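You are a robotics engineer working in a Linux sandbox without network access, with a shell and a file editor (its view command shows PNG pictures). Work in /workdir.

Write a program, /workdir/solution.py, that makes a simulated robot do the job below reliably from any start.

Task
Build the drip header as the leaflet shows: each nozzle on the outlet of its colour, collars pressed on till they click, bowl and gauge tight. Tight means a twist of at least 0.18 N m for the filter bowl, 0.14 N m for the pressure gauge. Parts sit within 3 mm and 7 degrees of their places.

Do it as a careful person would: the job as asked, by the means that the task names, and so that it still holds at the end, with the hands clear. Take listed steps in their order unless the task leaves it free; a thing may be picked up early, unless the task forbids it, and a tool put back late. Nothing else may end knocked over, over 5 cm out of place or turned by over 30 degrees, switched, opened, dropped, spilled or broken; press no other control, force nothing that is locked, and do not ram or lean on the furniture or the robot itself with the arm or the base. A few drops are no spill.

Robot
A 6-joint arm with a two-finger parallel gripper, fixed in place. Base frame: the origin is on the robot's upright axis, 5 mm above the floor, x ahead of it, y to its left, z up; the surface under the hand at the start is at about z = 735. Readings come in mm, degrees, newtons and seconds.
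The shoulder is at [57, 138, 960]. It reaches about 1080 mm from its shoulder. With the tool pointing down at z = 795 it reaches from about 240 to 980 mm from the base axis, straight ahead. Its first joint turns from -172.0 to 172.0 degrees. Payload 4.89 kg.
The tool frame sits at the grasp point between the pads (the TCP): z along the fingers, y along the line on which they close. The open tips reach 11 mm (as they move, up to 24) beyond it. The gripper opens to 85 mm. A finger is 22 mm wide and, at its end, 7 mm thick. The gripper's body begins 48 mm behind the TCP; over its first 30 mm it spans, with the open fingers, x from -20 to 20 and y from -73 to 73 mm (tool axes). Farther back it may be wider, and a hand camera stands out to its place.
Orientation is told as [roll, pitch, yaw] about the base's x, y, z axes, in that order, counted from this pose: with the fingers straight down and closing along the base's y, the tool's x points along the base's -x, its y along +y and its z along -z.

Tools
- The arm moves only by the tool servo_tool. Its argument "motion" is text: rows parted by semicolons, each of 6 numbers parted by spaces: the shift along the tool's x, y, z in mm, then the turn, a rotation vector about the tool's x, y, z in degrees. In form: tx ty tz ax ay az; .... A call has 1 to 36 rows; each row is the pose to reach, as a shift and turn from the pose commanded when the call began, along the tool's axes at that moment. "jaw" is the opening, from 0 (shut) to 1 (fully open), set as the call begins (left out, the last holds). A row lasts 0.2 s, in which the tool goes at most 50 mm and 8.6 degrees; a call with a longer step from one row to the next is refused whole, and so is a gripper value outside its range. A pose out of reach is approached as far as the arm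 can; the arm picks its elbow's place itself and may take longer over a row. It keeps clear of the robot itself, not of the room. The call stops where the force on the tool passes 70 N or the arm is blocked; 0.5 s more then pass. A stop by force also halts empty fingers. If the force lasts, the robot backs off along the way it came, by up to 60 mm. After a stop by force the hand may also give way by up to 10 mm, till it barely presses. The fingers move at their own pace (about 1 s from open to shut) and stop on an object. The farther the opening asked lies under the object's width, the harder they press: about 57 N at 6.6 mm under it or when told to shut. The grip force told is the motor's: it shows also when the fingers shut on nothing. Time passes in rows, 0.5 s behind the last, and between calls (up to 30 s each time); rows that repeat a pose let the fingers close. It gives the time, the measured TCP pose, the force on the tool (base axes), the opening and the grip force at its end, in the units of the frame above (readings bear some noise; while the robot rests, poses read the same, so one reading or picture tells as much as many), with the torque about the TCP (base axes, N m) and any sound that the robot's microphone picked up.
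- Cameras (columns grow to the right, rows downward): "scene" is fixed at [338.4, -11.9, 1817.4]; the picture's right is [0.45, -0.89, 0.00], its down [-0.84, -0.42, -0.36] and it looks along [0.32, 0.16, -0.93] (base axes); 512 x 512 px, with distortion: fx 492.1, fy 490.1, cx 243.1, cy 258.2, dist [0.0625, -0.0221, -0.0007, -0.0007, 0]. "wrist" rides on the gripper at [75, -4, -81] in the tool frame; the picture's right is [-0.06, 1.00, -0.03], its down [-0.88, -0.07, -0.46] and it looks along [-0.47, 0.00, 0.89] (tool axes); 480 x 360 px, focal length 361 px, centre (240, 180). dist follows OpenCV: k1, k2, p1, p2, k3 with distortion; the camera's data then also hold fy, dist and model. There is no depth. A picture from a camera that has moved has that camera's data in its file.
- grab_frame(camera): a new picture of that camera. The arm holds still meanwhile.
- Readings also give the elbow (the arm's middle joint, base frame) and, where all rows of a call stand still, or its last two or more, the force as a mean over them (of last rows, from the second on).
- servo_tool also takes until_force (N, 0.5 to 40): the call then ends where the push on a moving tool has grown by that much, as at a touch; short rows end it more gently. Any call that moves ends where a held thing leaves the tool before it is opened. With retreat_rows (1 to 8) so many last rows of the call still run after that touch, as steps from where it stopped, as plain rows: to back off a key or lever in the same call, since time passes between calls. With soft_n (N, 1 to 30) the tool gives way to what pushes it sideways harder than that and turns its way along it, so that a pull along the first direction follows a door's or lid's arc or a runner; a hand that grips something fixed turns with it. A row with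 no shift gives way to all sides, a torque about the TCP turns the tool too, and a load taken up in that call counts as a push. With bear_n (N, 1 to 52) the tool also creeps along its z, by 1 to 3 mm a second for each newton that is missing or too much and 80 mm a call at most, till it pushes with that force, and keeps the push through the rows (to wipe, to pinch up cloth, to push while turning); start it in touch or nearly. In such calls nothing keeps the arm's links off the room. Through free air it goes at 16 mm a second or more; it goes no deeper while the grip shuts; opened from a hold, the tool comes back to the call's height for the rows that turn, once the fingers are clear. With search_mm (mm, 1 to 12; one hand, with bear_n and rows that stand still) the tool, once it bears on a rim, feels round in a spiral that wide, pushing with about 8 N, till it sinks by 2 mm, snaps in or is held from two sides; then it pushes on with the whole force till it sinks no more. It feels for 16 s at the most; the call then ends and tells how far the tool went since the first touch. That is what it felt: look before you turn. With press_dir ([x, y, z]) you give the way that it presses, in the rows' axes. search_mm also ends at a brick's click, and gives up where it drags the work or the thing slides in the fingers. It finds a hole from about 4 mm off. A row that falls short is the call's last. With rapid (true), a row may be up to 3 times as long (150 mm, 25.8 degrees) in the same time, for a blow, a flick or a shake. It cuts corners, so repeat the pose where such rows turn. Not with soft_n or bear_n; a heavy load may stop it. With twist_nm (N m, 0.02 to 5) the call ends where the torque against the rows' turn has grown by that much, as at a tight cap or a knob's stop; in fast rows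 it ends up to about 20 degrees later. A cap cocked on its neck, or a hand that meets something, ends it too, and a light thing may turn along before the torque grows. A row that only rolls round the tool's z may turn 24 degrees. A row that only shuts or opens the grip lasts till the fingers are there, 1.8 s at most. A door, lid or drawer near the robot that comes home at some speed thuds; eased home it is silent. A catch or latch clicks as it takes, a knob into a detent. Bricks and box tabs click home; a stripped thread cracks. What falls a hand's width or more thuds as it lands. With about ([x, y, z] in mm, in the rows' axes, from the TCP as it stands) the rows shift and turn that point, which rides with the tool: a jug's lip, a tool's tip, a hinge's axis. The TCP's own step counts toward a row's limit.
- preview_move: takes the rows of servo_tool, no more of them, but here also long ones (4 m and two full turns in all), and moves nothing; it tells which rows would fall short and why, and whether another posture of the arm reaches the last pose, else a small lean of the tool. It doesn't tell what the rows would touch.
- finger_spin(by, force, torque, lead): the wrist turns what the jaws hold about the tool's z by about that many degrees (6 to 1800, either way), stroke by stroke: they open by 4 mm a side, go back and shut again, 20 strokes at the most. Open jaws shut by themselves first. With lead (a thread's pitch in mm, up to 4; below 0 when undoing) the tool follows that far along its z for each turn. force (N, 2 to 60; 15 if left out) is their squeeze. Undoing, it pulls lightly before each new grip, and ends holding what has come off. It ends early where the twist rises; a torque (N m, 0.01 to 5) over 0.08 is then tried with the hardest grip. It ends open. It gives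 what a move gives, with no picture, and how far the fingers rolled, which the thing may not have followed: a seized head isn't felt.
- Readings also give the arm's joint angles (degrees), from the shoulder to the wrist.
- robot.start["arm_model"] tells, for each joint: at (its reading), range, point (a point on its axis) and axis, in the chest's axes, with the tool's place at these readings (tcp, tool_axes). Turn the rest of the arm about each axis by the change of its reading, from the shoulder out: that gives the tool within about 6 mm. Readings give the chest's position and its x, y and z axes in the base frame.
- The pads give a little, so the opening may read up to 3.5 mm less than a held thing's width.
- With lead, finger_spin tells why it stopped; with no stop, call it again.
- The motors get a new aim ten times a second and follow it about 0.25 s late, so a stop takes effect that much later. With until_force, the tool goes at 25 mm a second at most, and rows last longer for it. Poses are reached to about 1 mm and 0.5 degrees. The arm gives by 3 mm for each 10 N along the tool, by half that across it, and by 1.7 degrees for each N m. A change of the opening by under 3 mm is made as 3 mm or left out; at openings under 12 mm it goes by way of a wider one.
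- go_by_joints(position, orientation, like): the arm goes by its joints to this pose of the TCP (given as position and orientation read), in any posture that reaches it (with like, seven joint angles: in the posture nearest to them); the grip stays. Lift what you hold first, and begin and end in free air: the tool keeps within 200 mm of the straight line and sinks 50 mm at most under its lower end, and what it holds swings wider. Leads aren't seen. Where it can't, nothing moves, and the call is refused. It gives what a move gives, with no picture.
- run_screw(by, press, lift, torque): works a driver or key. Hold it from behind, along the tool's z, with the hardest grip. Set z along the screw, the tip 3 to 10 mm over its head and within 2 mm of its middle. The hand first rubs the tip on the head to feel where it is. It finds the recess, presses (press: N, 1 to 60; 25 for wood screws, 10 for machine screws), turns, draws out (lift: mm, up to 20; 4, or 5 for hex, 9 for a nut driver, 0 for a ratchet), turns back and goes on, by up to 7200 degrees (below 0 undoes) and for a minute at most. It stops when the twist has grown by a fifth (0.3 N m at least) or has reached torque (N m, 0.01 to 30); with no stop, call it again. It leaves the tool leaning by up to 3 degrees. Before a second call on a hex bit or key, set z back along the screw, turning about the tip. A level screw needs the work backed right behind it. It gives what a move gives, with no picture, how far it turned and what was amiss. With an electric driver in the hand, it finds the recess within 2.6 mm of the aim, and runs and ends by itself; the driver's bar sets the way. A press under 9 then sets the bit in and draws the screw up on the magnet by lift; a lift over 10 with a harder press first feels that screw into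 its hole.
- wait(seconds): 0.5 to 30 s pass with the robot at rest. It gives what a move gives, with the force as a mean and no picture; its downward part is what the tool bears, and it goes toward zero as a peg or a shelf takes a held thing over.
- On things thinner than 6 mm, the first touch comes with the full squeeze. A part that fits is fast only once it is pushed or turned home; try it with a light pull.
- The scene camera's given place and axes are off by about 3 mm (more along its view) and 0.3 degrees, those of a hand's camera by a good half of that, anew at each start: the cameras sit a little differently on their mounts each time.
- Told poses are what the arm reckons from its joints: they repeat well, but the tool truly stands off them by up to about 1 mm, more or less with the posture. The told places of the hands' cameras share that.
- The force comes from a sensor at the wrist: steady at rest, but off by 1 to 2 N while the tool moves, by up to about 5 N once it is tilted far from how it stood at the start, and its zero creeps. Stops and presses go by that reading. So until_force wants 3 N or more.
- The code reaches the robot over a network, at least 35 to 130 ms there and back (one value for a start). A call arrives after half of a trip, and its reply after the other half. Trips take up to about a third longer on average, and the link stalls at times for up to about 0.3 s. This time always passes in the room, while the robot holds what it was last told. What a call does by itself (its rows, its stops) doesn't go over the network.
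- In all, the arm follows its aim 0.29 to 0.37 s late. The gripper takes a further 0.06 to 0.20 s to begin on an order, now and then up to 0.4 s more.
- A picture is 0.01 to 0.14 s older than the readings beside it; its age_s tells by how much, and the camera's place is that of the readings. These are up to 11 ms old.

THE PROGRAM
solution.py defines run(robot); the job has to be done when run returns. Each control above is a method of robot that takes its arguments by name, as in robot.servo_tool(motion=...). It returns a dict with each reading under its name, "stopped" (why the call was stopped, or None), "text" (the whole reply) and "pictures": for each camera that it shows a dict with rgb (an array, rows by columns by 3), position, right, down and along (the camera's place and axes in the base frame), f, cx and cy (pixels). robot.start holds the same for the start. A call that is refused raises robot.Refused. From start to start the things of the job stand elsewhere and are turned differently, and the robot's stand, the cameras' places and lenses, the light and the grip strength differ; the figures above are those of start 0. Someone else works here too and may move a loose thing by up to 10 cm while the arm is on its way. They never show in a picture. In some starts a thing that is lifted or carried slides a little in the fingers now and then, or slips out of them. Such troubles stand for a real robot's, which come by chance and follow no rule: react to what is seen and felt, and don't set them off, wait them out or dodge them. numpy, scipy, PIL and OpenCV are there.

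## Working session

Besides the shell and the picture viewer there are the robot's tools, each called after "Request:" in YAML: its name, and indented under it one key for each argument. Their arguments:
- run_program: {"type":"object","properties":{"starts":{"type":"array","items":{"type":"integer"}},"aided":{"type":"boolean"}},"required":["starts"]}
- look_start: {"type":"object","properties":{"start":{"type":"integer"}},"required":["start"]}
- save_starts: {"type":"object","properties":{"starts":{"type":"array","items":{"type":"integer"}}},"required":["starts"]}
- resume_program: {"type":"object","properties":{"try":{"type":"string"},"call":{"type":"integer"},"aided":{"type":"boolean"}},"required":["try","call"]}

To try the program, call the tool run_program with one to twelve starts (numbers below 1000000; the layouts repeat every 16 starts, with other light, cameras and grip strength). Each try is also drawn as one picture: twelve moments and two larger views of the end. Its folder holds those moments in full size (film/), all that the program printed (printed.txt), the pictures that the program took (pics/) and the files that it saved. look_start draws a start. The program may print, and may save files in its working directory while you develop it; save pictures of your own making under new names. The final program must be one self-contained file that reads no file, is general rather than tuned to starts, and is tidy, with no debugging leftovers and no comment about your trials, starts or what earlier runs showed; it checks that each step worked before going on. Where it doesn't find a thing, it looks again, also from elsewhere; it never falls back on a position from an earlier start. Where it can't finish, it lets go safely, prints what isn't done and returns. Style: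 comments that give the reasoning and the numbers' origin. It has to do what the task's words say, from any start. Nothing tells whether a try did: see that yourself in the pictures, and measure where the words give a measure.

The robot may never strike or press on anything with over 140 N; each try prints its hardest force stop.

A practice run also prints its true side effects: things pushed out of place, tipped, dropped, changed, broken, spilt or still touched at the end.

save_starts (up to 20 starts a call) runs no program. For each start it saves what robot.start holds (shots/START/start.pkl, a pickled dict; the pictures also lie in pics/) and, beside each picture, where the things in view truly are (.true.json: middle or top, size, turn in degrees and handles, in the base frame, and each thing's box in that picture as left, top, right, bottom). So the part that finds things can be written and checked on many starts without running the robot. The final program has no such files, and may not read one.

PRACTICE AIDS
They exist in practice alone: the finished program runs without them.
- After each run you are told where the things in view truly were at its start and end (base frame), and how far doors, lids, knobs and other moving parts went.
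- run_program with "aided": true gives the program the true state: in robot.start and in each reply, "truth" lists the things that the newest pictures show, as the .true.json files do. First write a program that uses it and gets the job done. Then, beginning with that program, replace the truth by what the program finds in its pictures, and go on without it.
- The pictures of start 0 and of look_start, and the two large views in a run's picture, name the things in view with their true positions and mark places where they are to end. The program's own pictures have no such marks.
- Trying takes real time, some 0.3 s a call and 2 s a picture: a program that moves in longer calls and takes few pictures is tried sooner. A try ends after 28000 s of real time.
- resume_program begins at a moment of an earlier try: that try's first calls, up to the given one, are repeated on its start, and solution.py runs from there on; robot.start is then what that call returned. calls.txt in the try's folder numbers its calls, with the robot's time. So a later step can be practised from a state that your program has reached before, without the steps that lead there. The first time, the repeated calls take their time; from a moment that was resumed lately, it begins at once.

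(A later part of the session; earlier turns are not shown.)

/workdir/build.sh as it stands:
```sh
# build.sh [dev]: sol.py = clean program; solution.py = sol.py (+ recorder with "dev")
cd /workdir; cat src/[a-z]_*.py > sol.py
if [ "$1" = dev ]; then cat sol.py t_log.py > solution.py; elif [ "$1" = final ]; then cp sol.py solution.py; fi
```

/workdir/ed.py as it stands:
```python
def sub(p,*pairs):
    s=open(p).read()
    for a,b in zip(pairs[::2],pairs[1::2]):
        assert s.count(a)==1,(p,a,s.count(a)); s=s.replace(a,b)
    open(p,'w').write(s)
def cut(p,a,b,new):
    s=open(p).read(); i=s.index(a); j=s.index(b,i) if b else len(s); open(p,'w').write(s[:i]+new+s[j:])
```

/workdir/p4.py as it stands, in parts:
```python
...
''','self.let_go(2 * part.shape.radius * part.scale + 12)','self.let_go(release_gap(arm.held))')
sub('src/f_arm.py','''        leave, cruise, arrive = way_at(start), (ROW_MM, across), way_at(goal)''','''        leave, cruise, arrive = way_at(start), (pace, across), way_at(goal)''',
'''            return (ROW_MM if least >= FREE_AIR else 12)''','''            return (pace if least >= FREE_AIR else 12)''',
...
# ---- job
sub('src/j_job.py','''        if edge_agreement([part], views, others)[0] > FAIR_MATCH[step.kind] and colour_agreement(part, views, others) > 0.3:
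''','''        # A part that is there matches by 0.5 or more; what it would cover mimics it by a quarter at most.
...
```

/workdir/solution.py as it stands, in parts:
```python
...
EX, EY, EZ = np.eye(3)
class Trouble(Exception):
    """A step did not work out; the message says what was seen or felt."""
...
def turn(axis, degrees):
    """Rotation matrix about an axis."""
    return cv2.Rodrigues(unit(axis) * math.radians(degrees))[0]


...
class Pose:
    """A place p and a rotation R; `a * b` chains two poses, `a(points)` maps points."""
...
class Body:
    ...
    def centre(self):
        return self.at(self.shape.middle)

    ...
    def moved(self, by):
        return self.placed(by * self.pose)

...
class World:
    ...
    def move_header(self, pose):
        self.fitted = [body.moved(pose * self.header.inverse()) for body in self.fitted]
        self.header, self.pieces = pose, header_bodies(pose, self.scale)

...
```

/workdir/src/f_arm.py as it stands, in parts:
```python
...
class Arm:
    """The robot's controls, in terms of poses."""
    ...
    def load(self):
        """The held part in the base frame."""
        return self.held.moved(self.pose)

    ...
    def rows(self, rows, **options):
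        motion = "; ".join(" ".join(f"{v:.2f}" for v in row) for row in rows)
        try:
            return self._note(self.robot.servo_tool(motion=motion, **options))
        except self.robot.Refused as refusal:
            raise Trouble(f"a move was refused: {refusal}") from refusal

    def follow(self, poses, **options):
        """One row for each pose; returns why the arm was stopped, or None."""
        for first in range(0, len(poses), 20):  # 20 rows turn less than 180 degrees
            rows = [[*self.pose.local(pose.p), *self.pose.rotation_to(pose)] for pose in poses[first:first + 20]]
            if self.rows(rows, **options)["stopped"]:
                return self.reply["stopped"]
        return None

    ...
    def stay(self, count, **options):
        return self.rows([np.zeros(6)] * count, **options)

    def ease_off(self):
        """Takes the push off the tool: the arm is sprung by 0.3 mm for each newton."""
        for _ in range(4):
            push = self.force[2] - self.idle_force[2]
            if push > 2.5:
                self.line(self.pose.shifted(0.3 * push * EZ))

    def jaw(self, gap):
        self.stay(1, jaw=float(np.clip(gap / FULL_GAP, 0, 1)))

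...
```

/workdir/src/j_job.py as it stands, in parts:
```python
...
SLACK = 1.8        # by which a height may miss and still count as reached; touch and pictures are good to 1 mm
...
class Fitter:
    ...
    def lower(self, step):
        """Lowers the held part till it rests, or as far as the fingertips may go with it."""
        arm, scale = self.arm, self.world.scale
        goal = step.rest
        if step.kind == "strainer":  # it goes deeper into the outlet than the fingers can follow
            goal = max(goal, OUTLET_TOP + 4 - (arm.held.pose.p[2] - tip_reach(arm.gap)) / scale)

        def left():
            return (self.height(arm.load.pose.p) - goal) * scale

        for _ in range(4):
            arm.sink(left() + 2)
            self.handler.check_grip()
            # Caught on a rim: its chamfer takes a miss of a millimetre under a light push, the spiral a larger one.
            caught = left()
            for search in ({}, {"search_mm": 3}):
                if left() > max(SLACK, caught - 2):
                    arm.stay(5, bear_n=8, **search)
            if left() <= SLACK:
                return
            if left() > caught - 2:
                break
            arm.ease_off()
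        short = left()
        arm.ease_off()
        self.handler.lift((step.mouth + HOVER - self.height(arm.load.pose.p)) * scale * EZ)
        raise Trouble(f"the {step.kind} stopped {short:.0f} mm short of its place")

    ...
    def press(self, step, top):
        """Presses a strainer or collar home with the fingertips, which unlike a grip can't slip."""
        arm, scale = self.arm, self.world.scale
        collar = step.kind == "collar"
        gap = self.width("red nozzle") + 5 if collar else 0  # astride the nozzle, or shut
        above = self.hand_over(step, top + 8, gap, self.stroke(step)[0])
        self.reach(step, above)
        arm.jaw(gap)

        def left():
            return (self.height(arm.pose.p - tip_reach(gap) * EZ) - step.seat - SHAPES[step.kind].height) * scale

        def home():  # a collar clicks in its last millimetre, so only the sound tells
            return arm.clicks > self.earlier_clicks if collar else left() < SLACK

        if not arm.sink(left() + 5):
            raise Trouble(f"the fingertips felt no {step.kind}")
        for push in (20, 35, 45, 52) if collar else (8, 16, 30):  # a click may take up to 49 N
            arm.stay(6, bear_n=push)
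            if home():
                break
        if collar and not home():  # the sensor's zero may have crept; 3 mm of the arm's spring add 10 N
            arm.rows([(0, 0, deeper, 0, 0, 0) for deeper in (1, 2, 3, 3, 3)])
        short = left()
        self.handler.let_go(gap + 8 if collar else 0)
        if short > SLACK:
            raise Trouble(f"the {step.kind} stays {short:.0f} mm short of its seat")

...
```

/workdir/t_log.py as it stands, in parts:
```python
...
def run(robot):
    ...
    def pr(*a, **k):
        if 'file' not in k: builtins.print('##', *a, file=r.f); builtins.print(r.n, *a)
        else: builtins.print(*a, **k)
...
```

Request:
run_program:
  starts: [99,100,60,50,104,45,47,106]
  aided: true

```text
start 99: the program ran to its end; ended at 1647 s after 844 calls; force stops 0; side effects: none; picture: runs/023_start99/film.png
truly, at the start (base frame, mm): filter cartridge middle [252.0, 550.0, 787.0], turned -12.0 degrees; mesh strainer middle [137.0, 640.0, 773.0], turned -57.0 degrees; red drip nozzle middle [592.0, 232.0, 773.0], turned 120.0 degrees; mesh strainer middle [166.0, 666.0, 773.0], turned -1.0 degrees; yellow drip nozzle middle [765.0, 222.0, 782.0], turned 60.0 degrees; mesh strainer middle [333.0, 706.0, 773.0], turned -90.0 degrees; blue drip nozzle middle [958.0, 391.0, 759.0], turned 151.0 degrees; mesh strainer middle [334.0, 583.0, 773.0], turned 38.0 degrees; green drip nozzle middle [676.0, 213.0, 759.0], turned -33.0 degrees; filter bowl middle [255.0, 632.0, 782.0], turned 135.0 degrees; pressure gauge middle [364.0, 679.0, 772.0], turned -101.0 degrees; locking collar middle [691.0, 429.0, 771.0], turned 41.0 degrees; locking collar middle [909.0, 218.0, 766.0], turned -8.0 degrees; locking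 collar middle [800.0, 400.0, 771.0], turned 131.0 degrees; locking collar middle [876.0, 364.0, 771.0], turned -73.0 degrees; drip header pipe middle [499.0, 431.0, 799.0], turned -32.0 degrees
truly, at the end (base frame, mm): filter cartridge middle [381.0, 506.0, 845.0], turned 67.0 degrees; red drip nozzle middle [492.0, 437.0, 845.0], turned -112.0 degrees; yellow drip nozzle middle [538.0, 407.0, 845.0], turned -172.0 degrees; blue drip nozzle middle [585.0, 378.0, 845.0], turned 148.0 degrees; green drip nozzle middle [632.0, 350.0, 845.0], turned -143.0 degrees; filter bowl middle [381.0, 505.0, 843.0], turned -4.0 degrees; pressure gauge middle [440.0, 469.0, 823.0], turned -177.0 degrees; locking collar middle [585.0, 379.0, 826.0], turned 161.0 degrees; locking collar middle [539.0, 408.0, 826.0], turned 159.0 degrees; locking collar middle [492.0, 437.0, 826.0], turned -111.0 degrees; locking collar middle [632.0, 350.0, 826.0], turned 54.0 degrees; drip header pipe middle [501.0, 431.0, 799.0], turned -32.0 degrees; drip header board middle [529.0, 471.0, 754.0], turned -32.0 degrees
844 The header is built.
844 real 1957 cpu 87

start 100: the program ran to its end; ended at 1634 s after 859 calls; force stops 0; side effects: none; picture: runs/023_start100/film.png
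truly, at the start (base frame, mm): filter cartridge middle [325.0, 367.0, 745.0], turned -40.0 degrees; mesh strainer middle [357.0, 600.0, 756.0], turned -68.0 degrees; red drip nozzle middle [716.0, 60.0, 756.0], turned 123.0 degrees; mesh strainer middle [290.0, 531.0, 756.0], turned -7.0 degrees; yellow drip nozzle middle [682.0, 20.0, 756.0], turned 47.0 degrees; mesh strainer middle [422.0, 419.0, 756.0], turned 149.0 degrees; blue drip nozzle middle [896.0, 81.0, 765.0], turned -158.0 degrees; mesh strainer middle [617.0, 344.0, 756.0], turned -4.0 degrees; green drip nozzle middle [1004.0, 142.0, 765.0], turned 11.0 degrees; filter bowl middle [332.0, 469.0, 766.0], turned 54.0 degrees; pressure gauge middle [493.0, 561.0, 749.0], turned 147.0 degrees; locking collar middle [810.0, 288.0, 753.0], turned 174.0 degrees; locking collar middle [947.0, 113.0, 753.0], turned 10.0 degrees; locking collar middle [913.0, 243.0, 750.0], turned -68.0 degrees; locking collar middle [992.0, 25.0, 748.0], turned -144.0 degrees; drip header pipe middle [609.0, 272.0, 784.0], turned -34.0 degrees
truly, at the end (base frame, mm): filter cartridge middle [487.0, 358.0, 834.0], turned -31.0 degrees; red drip nozzle middle [603.0, 278.0, 834.0], turned -102.0 degrees; yellow drip nozzle middle [651.0, 244.0, 834.0], turned -167.0 degrees; blue drip nozzle middle [699.0, 211.0, 834.0], turned -26.0 degrees; green drip nozzle middle [749.0, 177.0, 834.0], turned 131.0 degrees; filter bowl middle [487.0, 358.0, 832.0], turned 33.0 degrees; pressure gauge middle [548.0, 315.0, 809.0], turned -128.0 degrees; locking collar middle [700.0, 211.0, 813.0], turned -57.0 degrees; locking collar middle [602.0, 278.0, 813.0], turned 142.0 degrees; locking collar middle [749.0, 177.0, 813.0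], turned 5.0 degrees; locking collar middle [651.0, 244.0, 813.0], turned 27.0 degrees; drip header pipe middle [612.0, 271.0, 784.0], turned -35.0 degrees; drip header board middle [639.0, 308.0, 736.0], turned -34.0 degrees
578 blue nozzle: the blue nozzle is not where it was seen
859 The header is built.
859 real 1887 cpu 92

start 60: the program ran to its end; ended at 1442 s after 768 calls; force stops 0; side effects: none; picture: runs/023_start60/film.png
truly, at the start (base frame, mm): filter cartridge middle [218.0, 539.0, 774.0], turned 78.0 degrees; mesh strainer middle [180.0, 469.0, 758.0], turned -85.0 degrees; red drip nozzle middle [638.0, -42.0, 768.0], turned 168.0 degrees; mesh strainer middle [294.0, 626.0, 758.0], turned 60.0 degrees; yellow drip nozzle middle [752.0, -75.0, 768.0], turned 24.0 degrees; mesh strainer middle [302.0, 540.0, 767.0], turned 32.0 degrees; blue drip nozzle middle [1000.0, 47.0, 768.0], turned -45.0 degrees; mesh strainer middle [412.0, 408.0, 767.0], turned -55.0 degrees; green drip nozzle middle [639.0, 40.0, 768.0], turned -39.0 degrees; filter bowl middle [263.0, 424.0, 774.0], turned -69.0 degrees; pressure gauge middle [464.0, 524.0, 765.0], turned 141.0 degrees; locking collar middle [620.0, 312.0, 765.0], turned -8.0 degrees; locking collar middle [857.0, 138.0, 765.0], turned -146.0 degrees; locking collar middle [779.0, 131.0, 765.0], turned -156.0 degrees; locking collar middle [944.0, -15.0, 756.0], turned 44.0 degrees; drip header pipe middle [557.0, 237.0, 795.0], turned -39.0 degrees
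truly, at the end (base frame, mm): filter cartridge middle [446.0, 329.0, 843.0], turned 149.0 degrees; red drip nozzle middle [551.0, 243.0, 843.0], turned -52.0 degrees; yellow drip nozzle middle [596.0, 207.0, 843.0], turned 175.0 degrees; blue drip nozzle middle [641.0, 171.0, 843.0], turned 82.0 degrees; green drip nozzle middle [685.0, 135.0, 843.0], turned 103.0 degrees; filter bowl middle [446.0, 329.0, 841.0], turned 47.0 degrees; pressure gauge middle [502.0, 283.0, 819.0], turned -60.0 degrees; locking collar middle [685.0, 135.0, 823.0], turned 113.0 degrees; locking collar middle [640.0, 171.0, 823.0], turned -17.0 degrees; locking collar middle [551.0, 243.0, 823.0], turned -47.0 degrees; locking collar middle [596.0, 207.0, 823.0], turned -173.0 degrees; drip header pipe middle [560.0, 236.0, 795.0], turned -39.0 degrees; drip header board middle [590.0, 271.0, 748.0], turned -39.0 degrees
768 The header is built.
768 real 1602 cpu 78

start 50: the program ran to its end; ended at 1632 s after 835 calls; force stops 0; side effects: none; picture: runs/023_start50/film.png
truly, at the start (base frame, mm): filter cartridge middle [758.0, -78.0, 785.0], turned -159.0 degrees; mesh strainer middle [451.0, 391.0, 769.0], turned 161.0 degrees; red drip nozzle middle [500.0, 435.0, 778.0], turned 170.0 degrees; mesh strainer middle [644.0, 267.0, 769.0], turned -144.0 degrees; yellow drip nozzle middle [652.0, -15.0, 770.0], turned 100.0 degrees; mesh strainer middle [438.0, 607.0, 760.0], turned -51.0 degrees; blue drip nozzle middle [1018.0, -165.0, 755.0], turned 50.0 degrees; mesh strainer middle [546.0, 493.0, 769.0], turned 45.0 degrees; green drip nozzle middle [666.0, -122.0, 770.0], turned 44.0 degrees; filter bowl middle [478.0, 568.0, 779.0], turned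 71.0 degrees; pressure gauge middle [345.0, 552.0, 763.0], turned -171.0 degrees; locking collar middle [791.0, 159.0, 766.0], turned -32.0 degrees; locking collar middle [913.0, -180.0, 762.0], turned -104.0 degrees; locking collar middle [909.0, -58.0, 766.0], turned 164.0 degrees; locking collar middle [831.0, 42.0, 766.0], turned 172.0 degrees; drip header pipe middle [624.0, 182.0, 798.0], turned -56.0 degrees
truly, at the end (base frame, mm): filter cartridge middle [538.0, 309.0, 848.0], turned -11.0 degrees; red drip nozzle middle [618.0, 191.0, 848.0], turned -107.0 degrees; yellow drip nozzle middle [653.0, 142.0, 848.0], turned -136.0 degrees; blue drip nozzle middle [686.0, 91.0, 848.0], turned -163.0 degrees; green drip nozzle middle [720.0, 42.0, 848.0], turned 178.0 degrees; filter bowl middle [538.0, 309.0, 846.0], turned -11.0 degrees; pressure gauge middle [581.0, 246.0, 823.0], turned -30.0 degrees; locking collar middle [686.0, 92.0, 827.0], turned 86.0 degrees; locking collar middle [720.0, 42.0, 827.0], turned 76.0 degrees; locking collar middle [618.0, 191.0, 827.0], turned -70.0 degrees; locking collar middle [652.0, 141.0, 827.0], turned -45.0 degrees; drip header pipe middle [625.0, 182.0, 798.0], turned -56.0 degrees; drip header board middle [665.0, 205.0, 749.0], turned -56.0 degrees
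73 filter cartridge: the arm was stopped on its way: stopped in row 4: the held thing left the tool; the commanded pose is now the measured one
835 The header is built.
835 real 1857 cpu 92

start 104: the program ran to its end; ended at 1474 s after 782 calls; force stops 0; side effects: none; picture: runs/023_start104/film.png
truly, at the start (base frame, mm): filter cartridge middle [655.0, 165.0, 782.0], turned 78.0 degrees; mesh strainer middle [362.0, 645.0, 767.0], turned -89.0 degrees; red drip nozzle middle [572.0, 147.0, 776.0], turned 33.0 degrees; mesh strainer middle [351.0, 724.0, 752.0], turned 132.0 degrees; yellow drip nozzle middle [438.0, 479.0, 776.0], turned -55.0 degrees; mesh strainer middle [235.0, 491.0, 752.0], turned 140.0 degrees; blue drip nozzle middle [893.0, 94.0, 754.0], turned 52.0 degrees; mesh strainer middle [165.0, 659.0, 767.0], turned -167.0 degrees; green drip nozzle middle [690.0, 105.0, 776.0], turned 148.0 degrees; filter bowl middle [273.0, 611.0, 777.0], turned -135.0 degrees; pressure gauge middle [366.0, 579.0, 767.0], turned -11.0 degrees; locking collar middle [646.0, 340.0, 765.0], turned -77.0 degrees; locking collar middle [773.0, 138.0, 765.0], turned -128.0 degrees; locking collar middle [776.0, 34.0, 761.0], turned -111.0 degrees; locking collar middle [713.0, 302.0, 761.0], turned 118.0 degrees; drip header pipe middle [443.0, 363.0, 794.0], turned -48.0 degrees
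truly, at the end (base frame, mm): filter cartridge middle [350.0, 469.0, 841.0], turned -171.0 degrees; red drip nozzle middle [437.0, 371.0, 841.0], turned 144.0 degrees; yellow drip nozzle middle [475.0, 330.0, 841.0], turned 27.0 degrees; blue drip nozzle middle [511.0, 288.0, 841.0], turned -132.0 degrees; green drip nozzle middle [549.0, 246.0, 841.0], turned -90.0 degrees; filter bowl middle [350.0, 470.0, 839.0], turned -74.0 degrees; pressure gauge middle [396.0, 417.0, 818.0], turned -84.0 degrees; locking collar middle [511.0, 288.0, 821.0], turned 24.0 degrees; locking collar middle [474.0, 329.0, 821.0], turned -5.0 degrees; locking collar middle [437.0, 371.0, 821.0], turned 69.0 degrees; locking collar middle [548.0, 246.0, 821.0], turned -153.0 degrees; drip header pipe middle [444.0, 363.0, 794.0], turned -48.0 degrees; drip header board middle [483.0, 393.0, 748.0], turned -48.0 degrees
782 The header is built.
782 real 1715 cpu 85

start 45: the program ran to its end; ended at 1543 s after 796 calls; force stops 0; side effects: none; picture: runs/023_start45/film.png
truly, at the start (base frame, mm): filter cartridge middle [422.0, 690.0, 775.0], turned -72.0 degrees; mesh strainer middle [366.0, 553.0, 761.0], turned -13.0 degrees; red drip nozzle middle [841.0, 215.0, 769.0], turned -77.0 degrees; mesh strainer middle [248.0, 614.0, 761.0], turned -119.0 degrees; yellow drip nozzle middle [800.0, 216.0, 769.0], turned 34.0 degrees; mesh strainer middle [481.0, 645.0, 761.0], turned 75.0 degrees; blue drip nozzle middle [965.0, 336.0, 747.0], turned -31.0 degrees; mesh strainer middle [363.0, 503.0, 761.0], turned -8.0 degrees; green drip nozzle middle [758.0, 179.0, 769.0], turned 45.0 degrees; filter bowl middle [324.0, 680.0, 770.0], turned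 171.0 degrees; pressure gauge middle [288.0, 608.0, 760.0], turned 94.0 degrees; locking collar middle [675.0, 433.0, 758.0], turned -146.0 degrees; locking collar middle [855.0, 80.0, 754.0], turned -156.0 degrees; locking collar middle [998.0, 219.0, 758.0], turned 19.0 degrees; locking collar middle [925.0, 99.0, 758.0], turned 175.0 degrees; drip header pipe middle [594.0, 374.0, 788.0], turned -39.0 degrees
truly, at the end (base frame, mm): filter cartridge middle [485.0, 467.0, 834.0], turned 8.0 degrees; red drip nozzle middle [588.0, 382.0, 834.0], turned 43.0 degrees; yellow drip nozzle middle [631.0, 346.0, 834.0], turned 154.0 degrees; blue drip nozzle middle [675.0, 311.0, 834.0], turned -13.0 degrees; green drip nozzle middle [717.0, 275.0, 834.0], turned 175.0 degrees; filter bowl middle [485.0, 467.0, 832.0], turned 156.0 degrees; pressure gauge middle [540.0, 422.0, 811.0], turned -72.0 degrees; locking collar middle [631.0, 347.0, 815.0], turned -3.0 degrees; locking collar middle [674.0, 311.0, 815.0], turned -56.0 degrees; locking collar middle [718.0, 275.0, 815.0], turned 140.0 degrees; locking collar middle [588.0, 382.0, 815.0], turned -54.0 degrees; drip header pipe middle [596.0, 375.0, 788.0], turned -40.0 degrees; drip header board middle [629.0, 410.0, 742.0], turned -39.0 degrees
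796 The header is built.
796 real 1891 cpu 79

start 47: the program ran to its end; ended at 1499 s after 780 calls; force stops 0; side effects: none; picture: runs/023_start47/film.png
truly, at the start (base frame, mm): filter cartridge middle [603.0, 537.0, 790.0], turned 90.0 degrees; mesh strainer middle [651.0, 442.0, 774.0], turned 22.0 degrees; red drip nozzle middle [776.0, -61.0, 784.0], turned -22.0 degrees; mesh strainer middle [587.0, 621.0, 765.0], turned 121.0 degrees; yellow drip nozzle middle [724.0, -185.0, 775.0], turned -149.0 degrees; mesh strainer middle [637.0, 494.0, 774.0], turned -154.0 degrees; blue drip nozzle middle [853.0, -269.0, 760.0], turned -21.0 degrees; mesh strainer middle [442.0, 453.0, 765.0], turned -44.0 degrees; green drip nozzle middle [698.0, -71.0, 775.0], turned 20.0 degrees; filter bowl middle [506.0, 382.0, 779.0], turned -163.0 degrees; pressure gauge middle [523.0, 565.0, 774.0], turned 18.0 degrees; locking collar middle [795.0, 201.0, 772.0], turned 180.0 degrees; locking collar middle [860.0, -173.0, 772.0], turned -150.0 degrees; locking collar middle [1031.0, -160.0, 763.0], turned -95.0 degrees; locking collar middle [928.0, -7.0, 772.0], turned 150.0 degrees; drip header pipe middle [678.0, 170.0, 803.0], turned -59.0 degrees
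truly, at the end (base frame, mm): filter cartridge middle [604.0, 303.0, 853.0], turned 171.0 degrees; red drip nozzle middle [675.0, 179.0, 853.0], turned 99.0 degrees; yellow drip nozzle middle [706.0, 128.0, 853.0], turned -8.0 degrees; blue drip nozzle middle [736.0, 76.0, 853.0], turned -161.0 degrees; green drip nozzle middle [767.0, 24.0, 853.0], turned 151.0 degrees; filter bowl middle [603.0, 302.0, 851.0], turned 104.0 degrees; pressure gauge middle [642.0, 237.0, 829.0], turned 52.0 degrees; locking collar middle [675.0, 180.0, 833.0], turned -78.0 degrees; locking collar middle [705.0, 128.0, 833.0], turned -19.0 degrees; locking collar middle [766.0, 24.0, 833.0], turned 15.0 degrees; locking collar middle [736.0, 76.0, 833.0], turned -90.0 degrees; drip header pipe middle [681.0, 170.0, 803.0], turned -60.0 degrees; drip header board middle [721.0, 191.0, 754.0], turned -59.0 degrees
780 The header is built.
780 real 1713 cpu 83

start 106: the program ran to its end; ended at 1680 s after 885 calls; force stops 1, the hardest at 70 N; side effects: none; picture: runs/023_start106/film.png
truly, at the start (base frame, mm): filter cartridge middle [835.0, -4.0, 776.0], turned -62.0 degrees; mesh strainer middle [495.0, 412.0, 761.0], turned 123.0 degrees; red drip nozzle middle [470.0, 335.0, 770.0], turned -92.0 degrees; mesh strainer middle [435.0, 382.0, 761.0], turned 44.0 degrees; yellow drip nozzle middle [692.0, -188.0, 761.0], turned 147.0 degrees; mesh strainer middle [579.0, 449.0, 746.0], turned -41.0 degrees; blue drip nozzle middle [898.0, -76.0, 770.0], turned 13.0 degrees; mesh strainer middle [501.0, 508.0, 761.0], turned 169.0 degrees; green drip nozzle middle [831.0, -152.0, 770.0], turned 145.0 degrees; filter bowl middle [483.0, 459.0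, 785.0], turned 66.0 degrees; pressure gauge middle [317.0, 440.0, 752.0], turned -161.0 degrees; locking collar middle [714.0, 181.0, 759.0], turned 154.0 degrees; locking collar middle [949.0, -220.0, 750.0], turned 120.0 degrees; locking collar middle [928.0, 0.0, 759.0], turned -171.0 degrees; locking collar middle [1002.0, -38.0, 755.0], turned 93.0 degrees; drip header pipe middle [647.0, 127.0, 788.0], turned -49.0 degrees
truly, at the end (base frame, mm): filter cartridge middle [554.0, 233.0, 834.0], turned 63.0 degrees; red drip nozzle middle [640.0, 135.0, 834.0], turned -1.0 degrees; yellow drip nozzle middle [675.0, 93.0, 834.0], turned -61.0 degrees; blue drip nozzle middle [711.0, 52.0, 834.0], turned 156.0 degrees; green drip nozzle middle [748.0, 10.0, 834.0], turned -76.0 degrees; filter bowl middle [555.0, 233.0, 832.0], turned -33.0 degrees; pressure gauge middle [600.0, 181.0, 811.0], turned -161.0 degrees; locking collar middle [675.0, 93.0, 815.0], turned -78.0 degrees; locking collar middle [640.0, 135.0, 815.0], turned -129.0 degrees; locking collar middle [711.0, 52.0, 815.0], turned -36.0 degrees; locking collar middle [747.0, 11.0, 815.0], turned 159.0 degrees; drip header pipe middle [647.0, 127.0, 788.0], turned -49.0 degrees; drip header board middle [686.0, 156.0, 743.0], turned -49.0 degrees
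94 filter bowl: the bowl is not where it was seen
369 strainer in the red outlet: the arm was stopped on its way: stopped in row 5: the held thing left the tool; the commanded pose is now the measured one
519 strainer in the green outlet: the strainer has left the fingers
885 The header is built.
885 real 1998 cpu 104
```

```bash
cd /workdir && cp sol.py data/sol_023.py; n=$(grep -n -i "stopped.*force\|70 N" runs/023_start106/log.txt | grep -v "touch" | head -3 | cut -c1-260); echo "$n"; cat tq.py; for r in runs/023_*; do echo $r $(grep -c "heard" $r/log.txt) $(grep -o "heard:.*" $r/log.txt | sort | uniq -c | tr '\n' ' '); done
```

```text
78:78 build/put_on/lower/sink/feel {'until_force': 5.0} t 136.4 [554.7, 232.4, 861.8] F [-0.2, -0.2, 0.0] Tz -0.02 gap 24.8 26.2 stopped in row 20: the force on the tool changed by as much as was ask
246:245 build/put_on/lower/sink/feel {'until_force': 5.0} t 443.5 [599.1, 179.2, 836.4] F [0.0, -0.1, 0.1] Tz -0.01 gap 39.5 26.0 stopped in row 10: the force on the tool changed by as much as was ask
398:396 build/put_on/lower/sink/feel {'until_force': 5.0} t 711.0 [639.7, 134.3, 842.3] F [1.1, 0.2, -1.0] Tz -0.02 gap 15.5 21.3 stopped in row 12: the force on the tool changed by as much as was ask
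import sys,glob,re
for d in sorted(glob.glob(f'/workdir/runs/{sys.argv[1]}*')):
    out=[]; n=0
    for l in open(d+'/log.txt'):
        if re.match(r'\d+ screw \{',l): n+=1
        if 'tighten/jaw' in l: out.append(f'\n  @{l.split()[0]} strokes {n} grip {l.split("gap")[1].split()[1]}:'); n=0; last=None
        elif 'tighten' in l and 'Tz' in l:
            b=re.search(r"'bear_n': (\d+)",l); b=b and b.group(1)
            out.append((f'[{b}]' if b!=last else '')+str(round(100*float(l.split('Tz')[1].split()[0])))+('!'+l.split('heard')[1].strip() if 'heard' in l else '')); last=b
    print(d.split('/')[-1],*out)
runs/023_start100 4 4 heard: snap
runs/023_start104 4 4 heard: snap
runs/023_start106 4 4 heard: snap
runs/023_start45 4 4 heard: snap
runs/023_start47 4 4 heard: snap
runs/023_start50 4 4 heard: snap
runs/023_start60 4 4 heard: snap
runs/023_start99 4 4 heard: snap
```

```bash
cd /workdir && sed -i "s/r'\\\\d+ screw \\\\{'/r'\\\\d+ \\\\S*screw \\\\{'/" tq.py && python tq.py 023 | cut -c1-200; cat runs/023_*/log.txt | grep -o "stopped.*" | sed 's/row [0-9]*//; s/[0-9.]\+/N/g' | cut -c1-50 | sort | uniq -c; grep -n -B7 -A6 "passed\|over 70\|limit\|exceed" runs/023_start106/log.txt | cut -c1-220 | head -40
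```

```text
023_start100 
  @185 strokes 6 grip 53.6: [16]-2 [None]9 10 10 11 12 13 12 13 14 14 14 15 14 15 17 17 17 17 18 18 19 19 20 21 20 22 22 21 22 24 24 24 24 24 22 23 23 23 23 24 24 23 25 28 52 49 
  @341 strokes 10 grip 53.6: [16]-2 [None]11 10 11 11 11 10 11 11 11 12 12 13 14 15 15 14 14 15 16 15 17 17 17 18 18 18 18 16 17 17 16 17 16 17 16 19 52 50
023_start104 
  @178 strokes 7 grip 79.1: [16]1 [None]9 11 11 12 11 12 12 14 14 14 12 14 14 14 15 15 15 15 16 17 17 16 19 19 19 19 20 19 19 20 20 20 19 18 20 20 21 20 20 37 38 
  @307 strokes 10 grip 80.4: [16]1 [None]9 9 10 9 11 12 10 11 10 9 9 8 9 9 10 9 9 10 55 55
023_start106 
  @167 strokes 6 grip 70.1: [16]-11 [None]5 6 5 7 7 8 9 8 9 8 9 10 8 9 9 10 14 12 13 13 12 14 15 14 14 15 13 17 16 16 17 18 17 17 17 18 18 17 18 17 19 19 19 17 17 17 32 31 
  @315 strokes 11 grip 71.2: [16]-5 [None]7 7 7 10 10 10 8 9 -1 8 8 9 7 9 8 8 9 6 8 9 9 10 10 10 10 10 12 20 20
023_start45 
  @180 strokes 7 grip 62.8: [16]0 [None]10 10 10 10 11 12 12 13 13 14 14 15 14 15 16 16 16 16 18 18 18 18 18 20 20 20 21 21 22 23 23 24 24 25 25 25 25 25 24 25 26 26 25 24 25 25 26 55 48 
  @328 strokes 11 grip 63.9: [16]-1 [None]10 9 9 11 10 11 11 11 11 11 12 12 12 11 12 12 12 12 12 12 14 14 14 13 13 14 22 21
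023_start47 
  @174 strokes 7 grip 68.6: [16]-2 [None]8 8 11 11 11 12 11 11 12 12 12 13 12 12 12 13 12 11 11 11 12 12 11 27 27 
  @302 strokes 12 grip 68.6: [16]-2 [None]9 9 10 11 10 11 11 12 13 12 12 13 13 14 15 15 16 16 16 17 18 18 17 19 17 20 20 20 20 20 20 19 20 19 19 19 19 19 26 25
023_start50 
  @200 strokes 7 grip 41.2: [16]0 [None]1 9 9 9 9 9 10 10 10 10 11 12 12 12 12 12 14 14 14 15 15 16 16 17 17 17 17 18 18 20 18 17 17 17 19 17 18 18 18 18 18 37 44 
  @352 strokes 10 grip 41.4: [16]0 [None]11 12 12 11 13 12 13 13 13 13 15 13 16 15 16 16 16 15 16 18 18 18 16 16 17 16 16 18 17 16 18 17 17 57 51
023_start60 
  @175 strokes 8 grip 42.4: [16]0 [None]9 10 10 11 12 13 13 13 13 14 14 16 15 16 16 16 16 17 17 19 19 19 20 20 20 20 20 20 21 22 22 21 22 22 23 22 23 22 23 23 22 23 23 33 32 
  @331 strokes 10 grip 42.9: [16]2 [None]11 12 12 12 12 13 13 12 13 14 14 15 15 14 15 15 15 17 17 16 17 17 18 18 19 18 18 17 17 17 18 18 18 17 44 43
023_start99 
  @167 strokes 6 grip 66.0: [16]5 [None]14 14 14 14 14 15 15 16 16 18 18 18 18 19 19 19 20 20 21 22 23 23 23 24 24 25 26 26 26 27 26 26 26 26 25 25 25 26 26 26 26 26 39 37 
  @313 strokes 13 grip 66.7: [16]4 [None]16 16 16 17 17 17 18 18 19 19 21 20 20 20 20 20 21 21 22 22 24 23 23 23 24 24 24 23 23 23 23 23 23 24 24 24 23 50 58
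      1 stopped in : it sank and bears again, or is held f
    159 stopped in : the force on the tool changed by as m
      1 stopped in : the force on the tool passed its limi
      7 stopped in : the held thing left the tool; the com
     16 stopped in : the torque grew by the amount asked; 
      2 stopped on its way: stopped in : the held thing le
574-571 build/put_on/fetch/pick/shut_on/jaw/stay {'jaw': 0.14} t 1058.2 [590.3, -82.0, 776.7] F [0.3, 0.3, 0.2] Tz -0.02 gap 16.0 21.5 
575-572 PIC build/put_on/fetch/pick/view
576-573 build/put_on/fetch/pick/lift/withdraw {'until_force': 6} t 1061.8 [589.7, -81.7, 820.8] F [0.4, 0.2, -0.7] Tz -0.07 gap 16.0 21.6 
577-574 build/put_on/line_up/travel  t 1066.6 [722.6, -3.1, 888.3] F [0.3, 0.2, -0.4] Tz -0.04 gap 16.0 20.9 
578-575 build/put_on/line_up/travel  t 1068.9 [747.2, 11.1, 861.4] F [0.1, 0.0, -0.3] Tz -0.03 gap 16.0 21.5 
579-576 PIC build/put_on/line_up/view
580-577 build/put_on/lower/sink/feel {'until_force': 5.0} t 1071.8 [747.2, 10.8, 846.3] F [1.0, 0.0, -0.9] Tz -0.06 gap 16.0 21.1 stopped in row 11: the force on the tool changed by as much as was ask
581:578 build/put_on/lower/stay {'bear_n': 8} t 1073.7 [748.0, 10.7, 834.3] F [0.4, 0.0, 0.8] Tz -0.03 gap 16.0 20.8 stopped in row 5: the force on the tool passed its limit at 70 N (the 
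582-579 build/fasten/let_go/jaw/stay {'jaw': 0.28} t 1074.8 [747.9, 10.7, 834.3] F [-0.1, 0.1, -0.1] Tz -0.03 gap 23.5 0.0 
583-580 build/fasten/press/reach/feel {'until_force': 6.0} t 1076.9 [746.9, 10.4, 855.2] F [0.9, 0.4, -0.7] Tz -0.05 gap 23.5 0.1 
584-581 build/fasten/press/jaw/stay {'jaw': 0.0} t 1078.2 [747.0, 10.4, 855.2] F [0.3, 0.3, 0.0] Tz -0.05 gap 0.0 60.1 
585-582 build/fasten/press/sink/feel {'until_force': 5.0} t 1080.8 [747.3, 10.3, 841.6] F [0.5, 0.3, 0.3] Tz -0.01 gap 0.0 65.1 stopped in row 10: the force on the tool changed by as much as was ask
586-583 build/fasten/press/stay {'bear_n': 8} t 1082.7 [747.4, 10.3, 841.5] F [-1.9, 0.6, 8.6] Tz -0.01 gap 0.0 64.9 
587-584 build/fasten/press/let_go/ease_off  t 1083.8 [747.4, 10.3, 841.6] F [0.1, 0.3, 2.7] Tz -0.02 gap 0.0 64.7 
```

```bash
cd /workdir && cat > p5.py <<'E'
from ed import *
sub('src/j_job.py','''            # Caught on a rim: its chamfer takes a miss of a millimetre under a light push, the spiral a larger one.
            caught = left()
            for search in ({}, {"search_mm": 3}):
                if left() > max(SLACK, caught - 2):
                    arm.stay(5, bear_n=8, **search)
            if left() <= SLACK:
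                return
            if left() > caught - 2:
                break
''','''            # Caught on a rim: its chamfer takes a miss of a millimetre under a light push, the spiral a larger one.
            caught = max(SLACK, left() - 1.5)
            if left() > caught:
                arm.nudge()
            if left() > caught:
                arm.stay(5, bear_n=8, search_mm=3)
            if left() <= SLACK:
                return
            if left() > caught:
                break
''','''        if collar and not home():  # the sensor's zero may have crept; 3 mm of the arm's spring add 10 N
            arm.rows([(0, 0, deeper, 0, 0, 0) for deeper in (1, 2, 3, 3, 3)])
''','''        if collar and not home():  # the sensor's zero may have crept
            arm.nudge()
''')
sub('src/f_arm.py','''    def ease_off(self):
''','''    def nudge(self):
        """Aims 3 mm farther along the tool: a push of up to 10 N more that can't run on if the part gives way."""
        self.rows([(0, 0, deeper, 0, 0, 0) for deeper in (1, 2, 3, 3, 3)])

    def ease_off(self):
''')
E
python p5.py && cat > t_drop.py <<'E'

# ---------------- development only: injected faults ----------------
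import random as _rnd
_go = Arm.go
def _go_drop(self, poses):
    if self.held is None or not poses or len(poses) < 6 or _rnd.random() > 0.22:
        return _go(self, poses)
    k = _rnd.randrange(2, min(len(poses) - 2, 20)); gap = self.gap
    self.follow(poses[:k])
    self.follow(poses[k:k + 2], jaw=min(1, (gap + 22) / 85))
    self.jaw(gap - 3.5)
    print('DROP', self.held.kind, self.load.centre.round())
    raise Trouble("x")
Arm.go = _go_drop
_lu = Fitter.line_up; _once = []
def _line_up(self, step):
    r = _rnd.random(); w = self.world
    if r < 0.05 and not _once:
        _once.append(1); print('HDR'); w.move_header(Pose(w.header([_rnd.uniform(25, 50), _rnd.uniform(-50, 30), 0]), turn(EZ, _rnd.uniform(-8, 8)) @ w.header.R))
    elif r > 0.88:
        d = _rnd.uniform(1.5, 5); print('SLIDE %.1f' % d); self.arm.held = self.arm.held.moved(Pose(-d * EZ))
    return _lu(self, step)
Fitter.line_up = _line_up
E
sh build.sh dev && cat t_drop.py >> solution.py && sed -i "s/if 'file' not in k: builtins.print('##', \*a, file=r.f); builtins.print(r.n, \*a)/if 'file' not in k: builtins.print('##', *a, file=r.f); str(a[0])[:4] in ('DROP', 'HDR', 'SLID') or str(a[0]).endswith(': x') or builtins.print(r.n, *a)/" solution.py t_log.py && python -c "import solution"
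```

```text
(no output)
```

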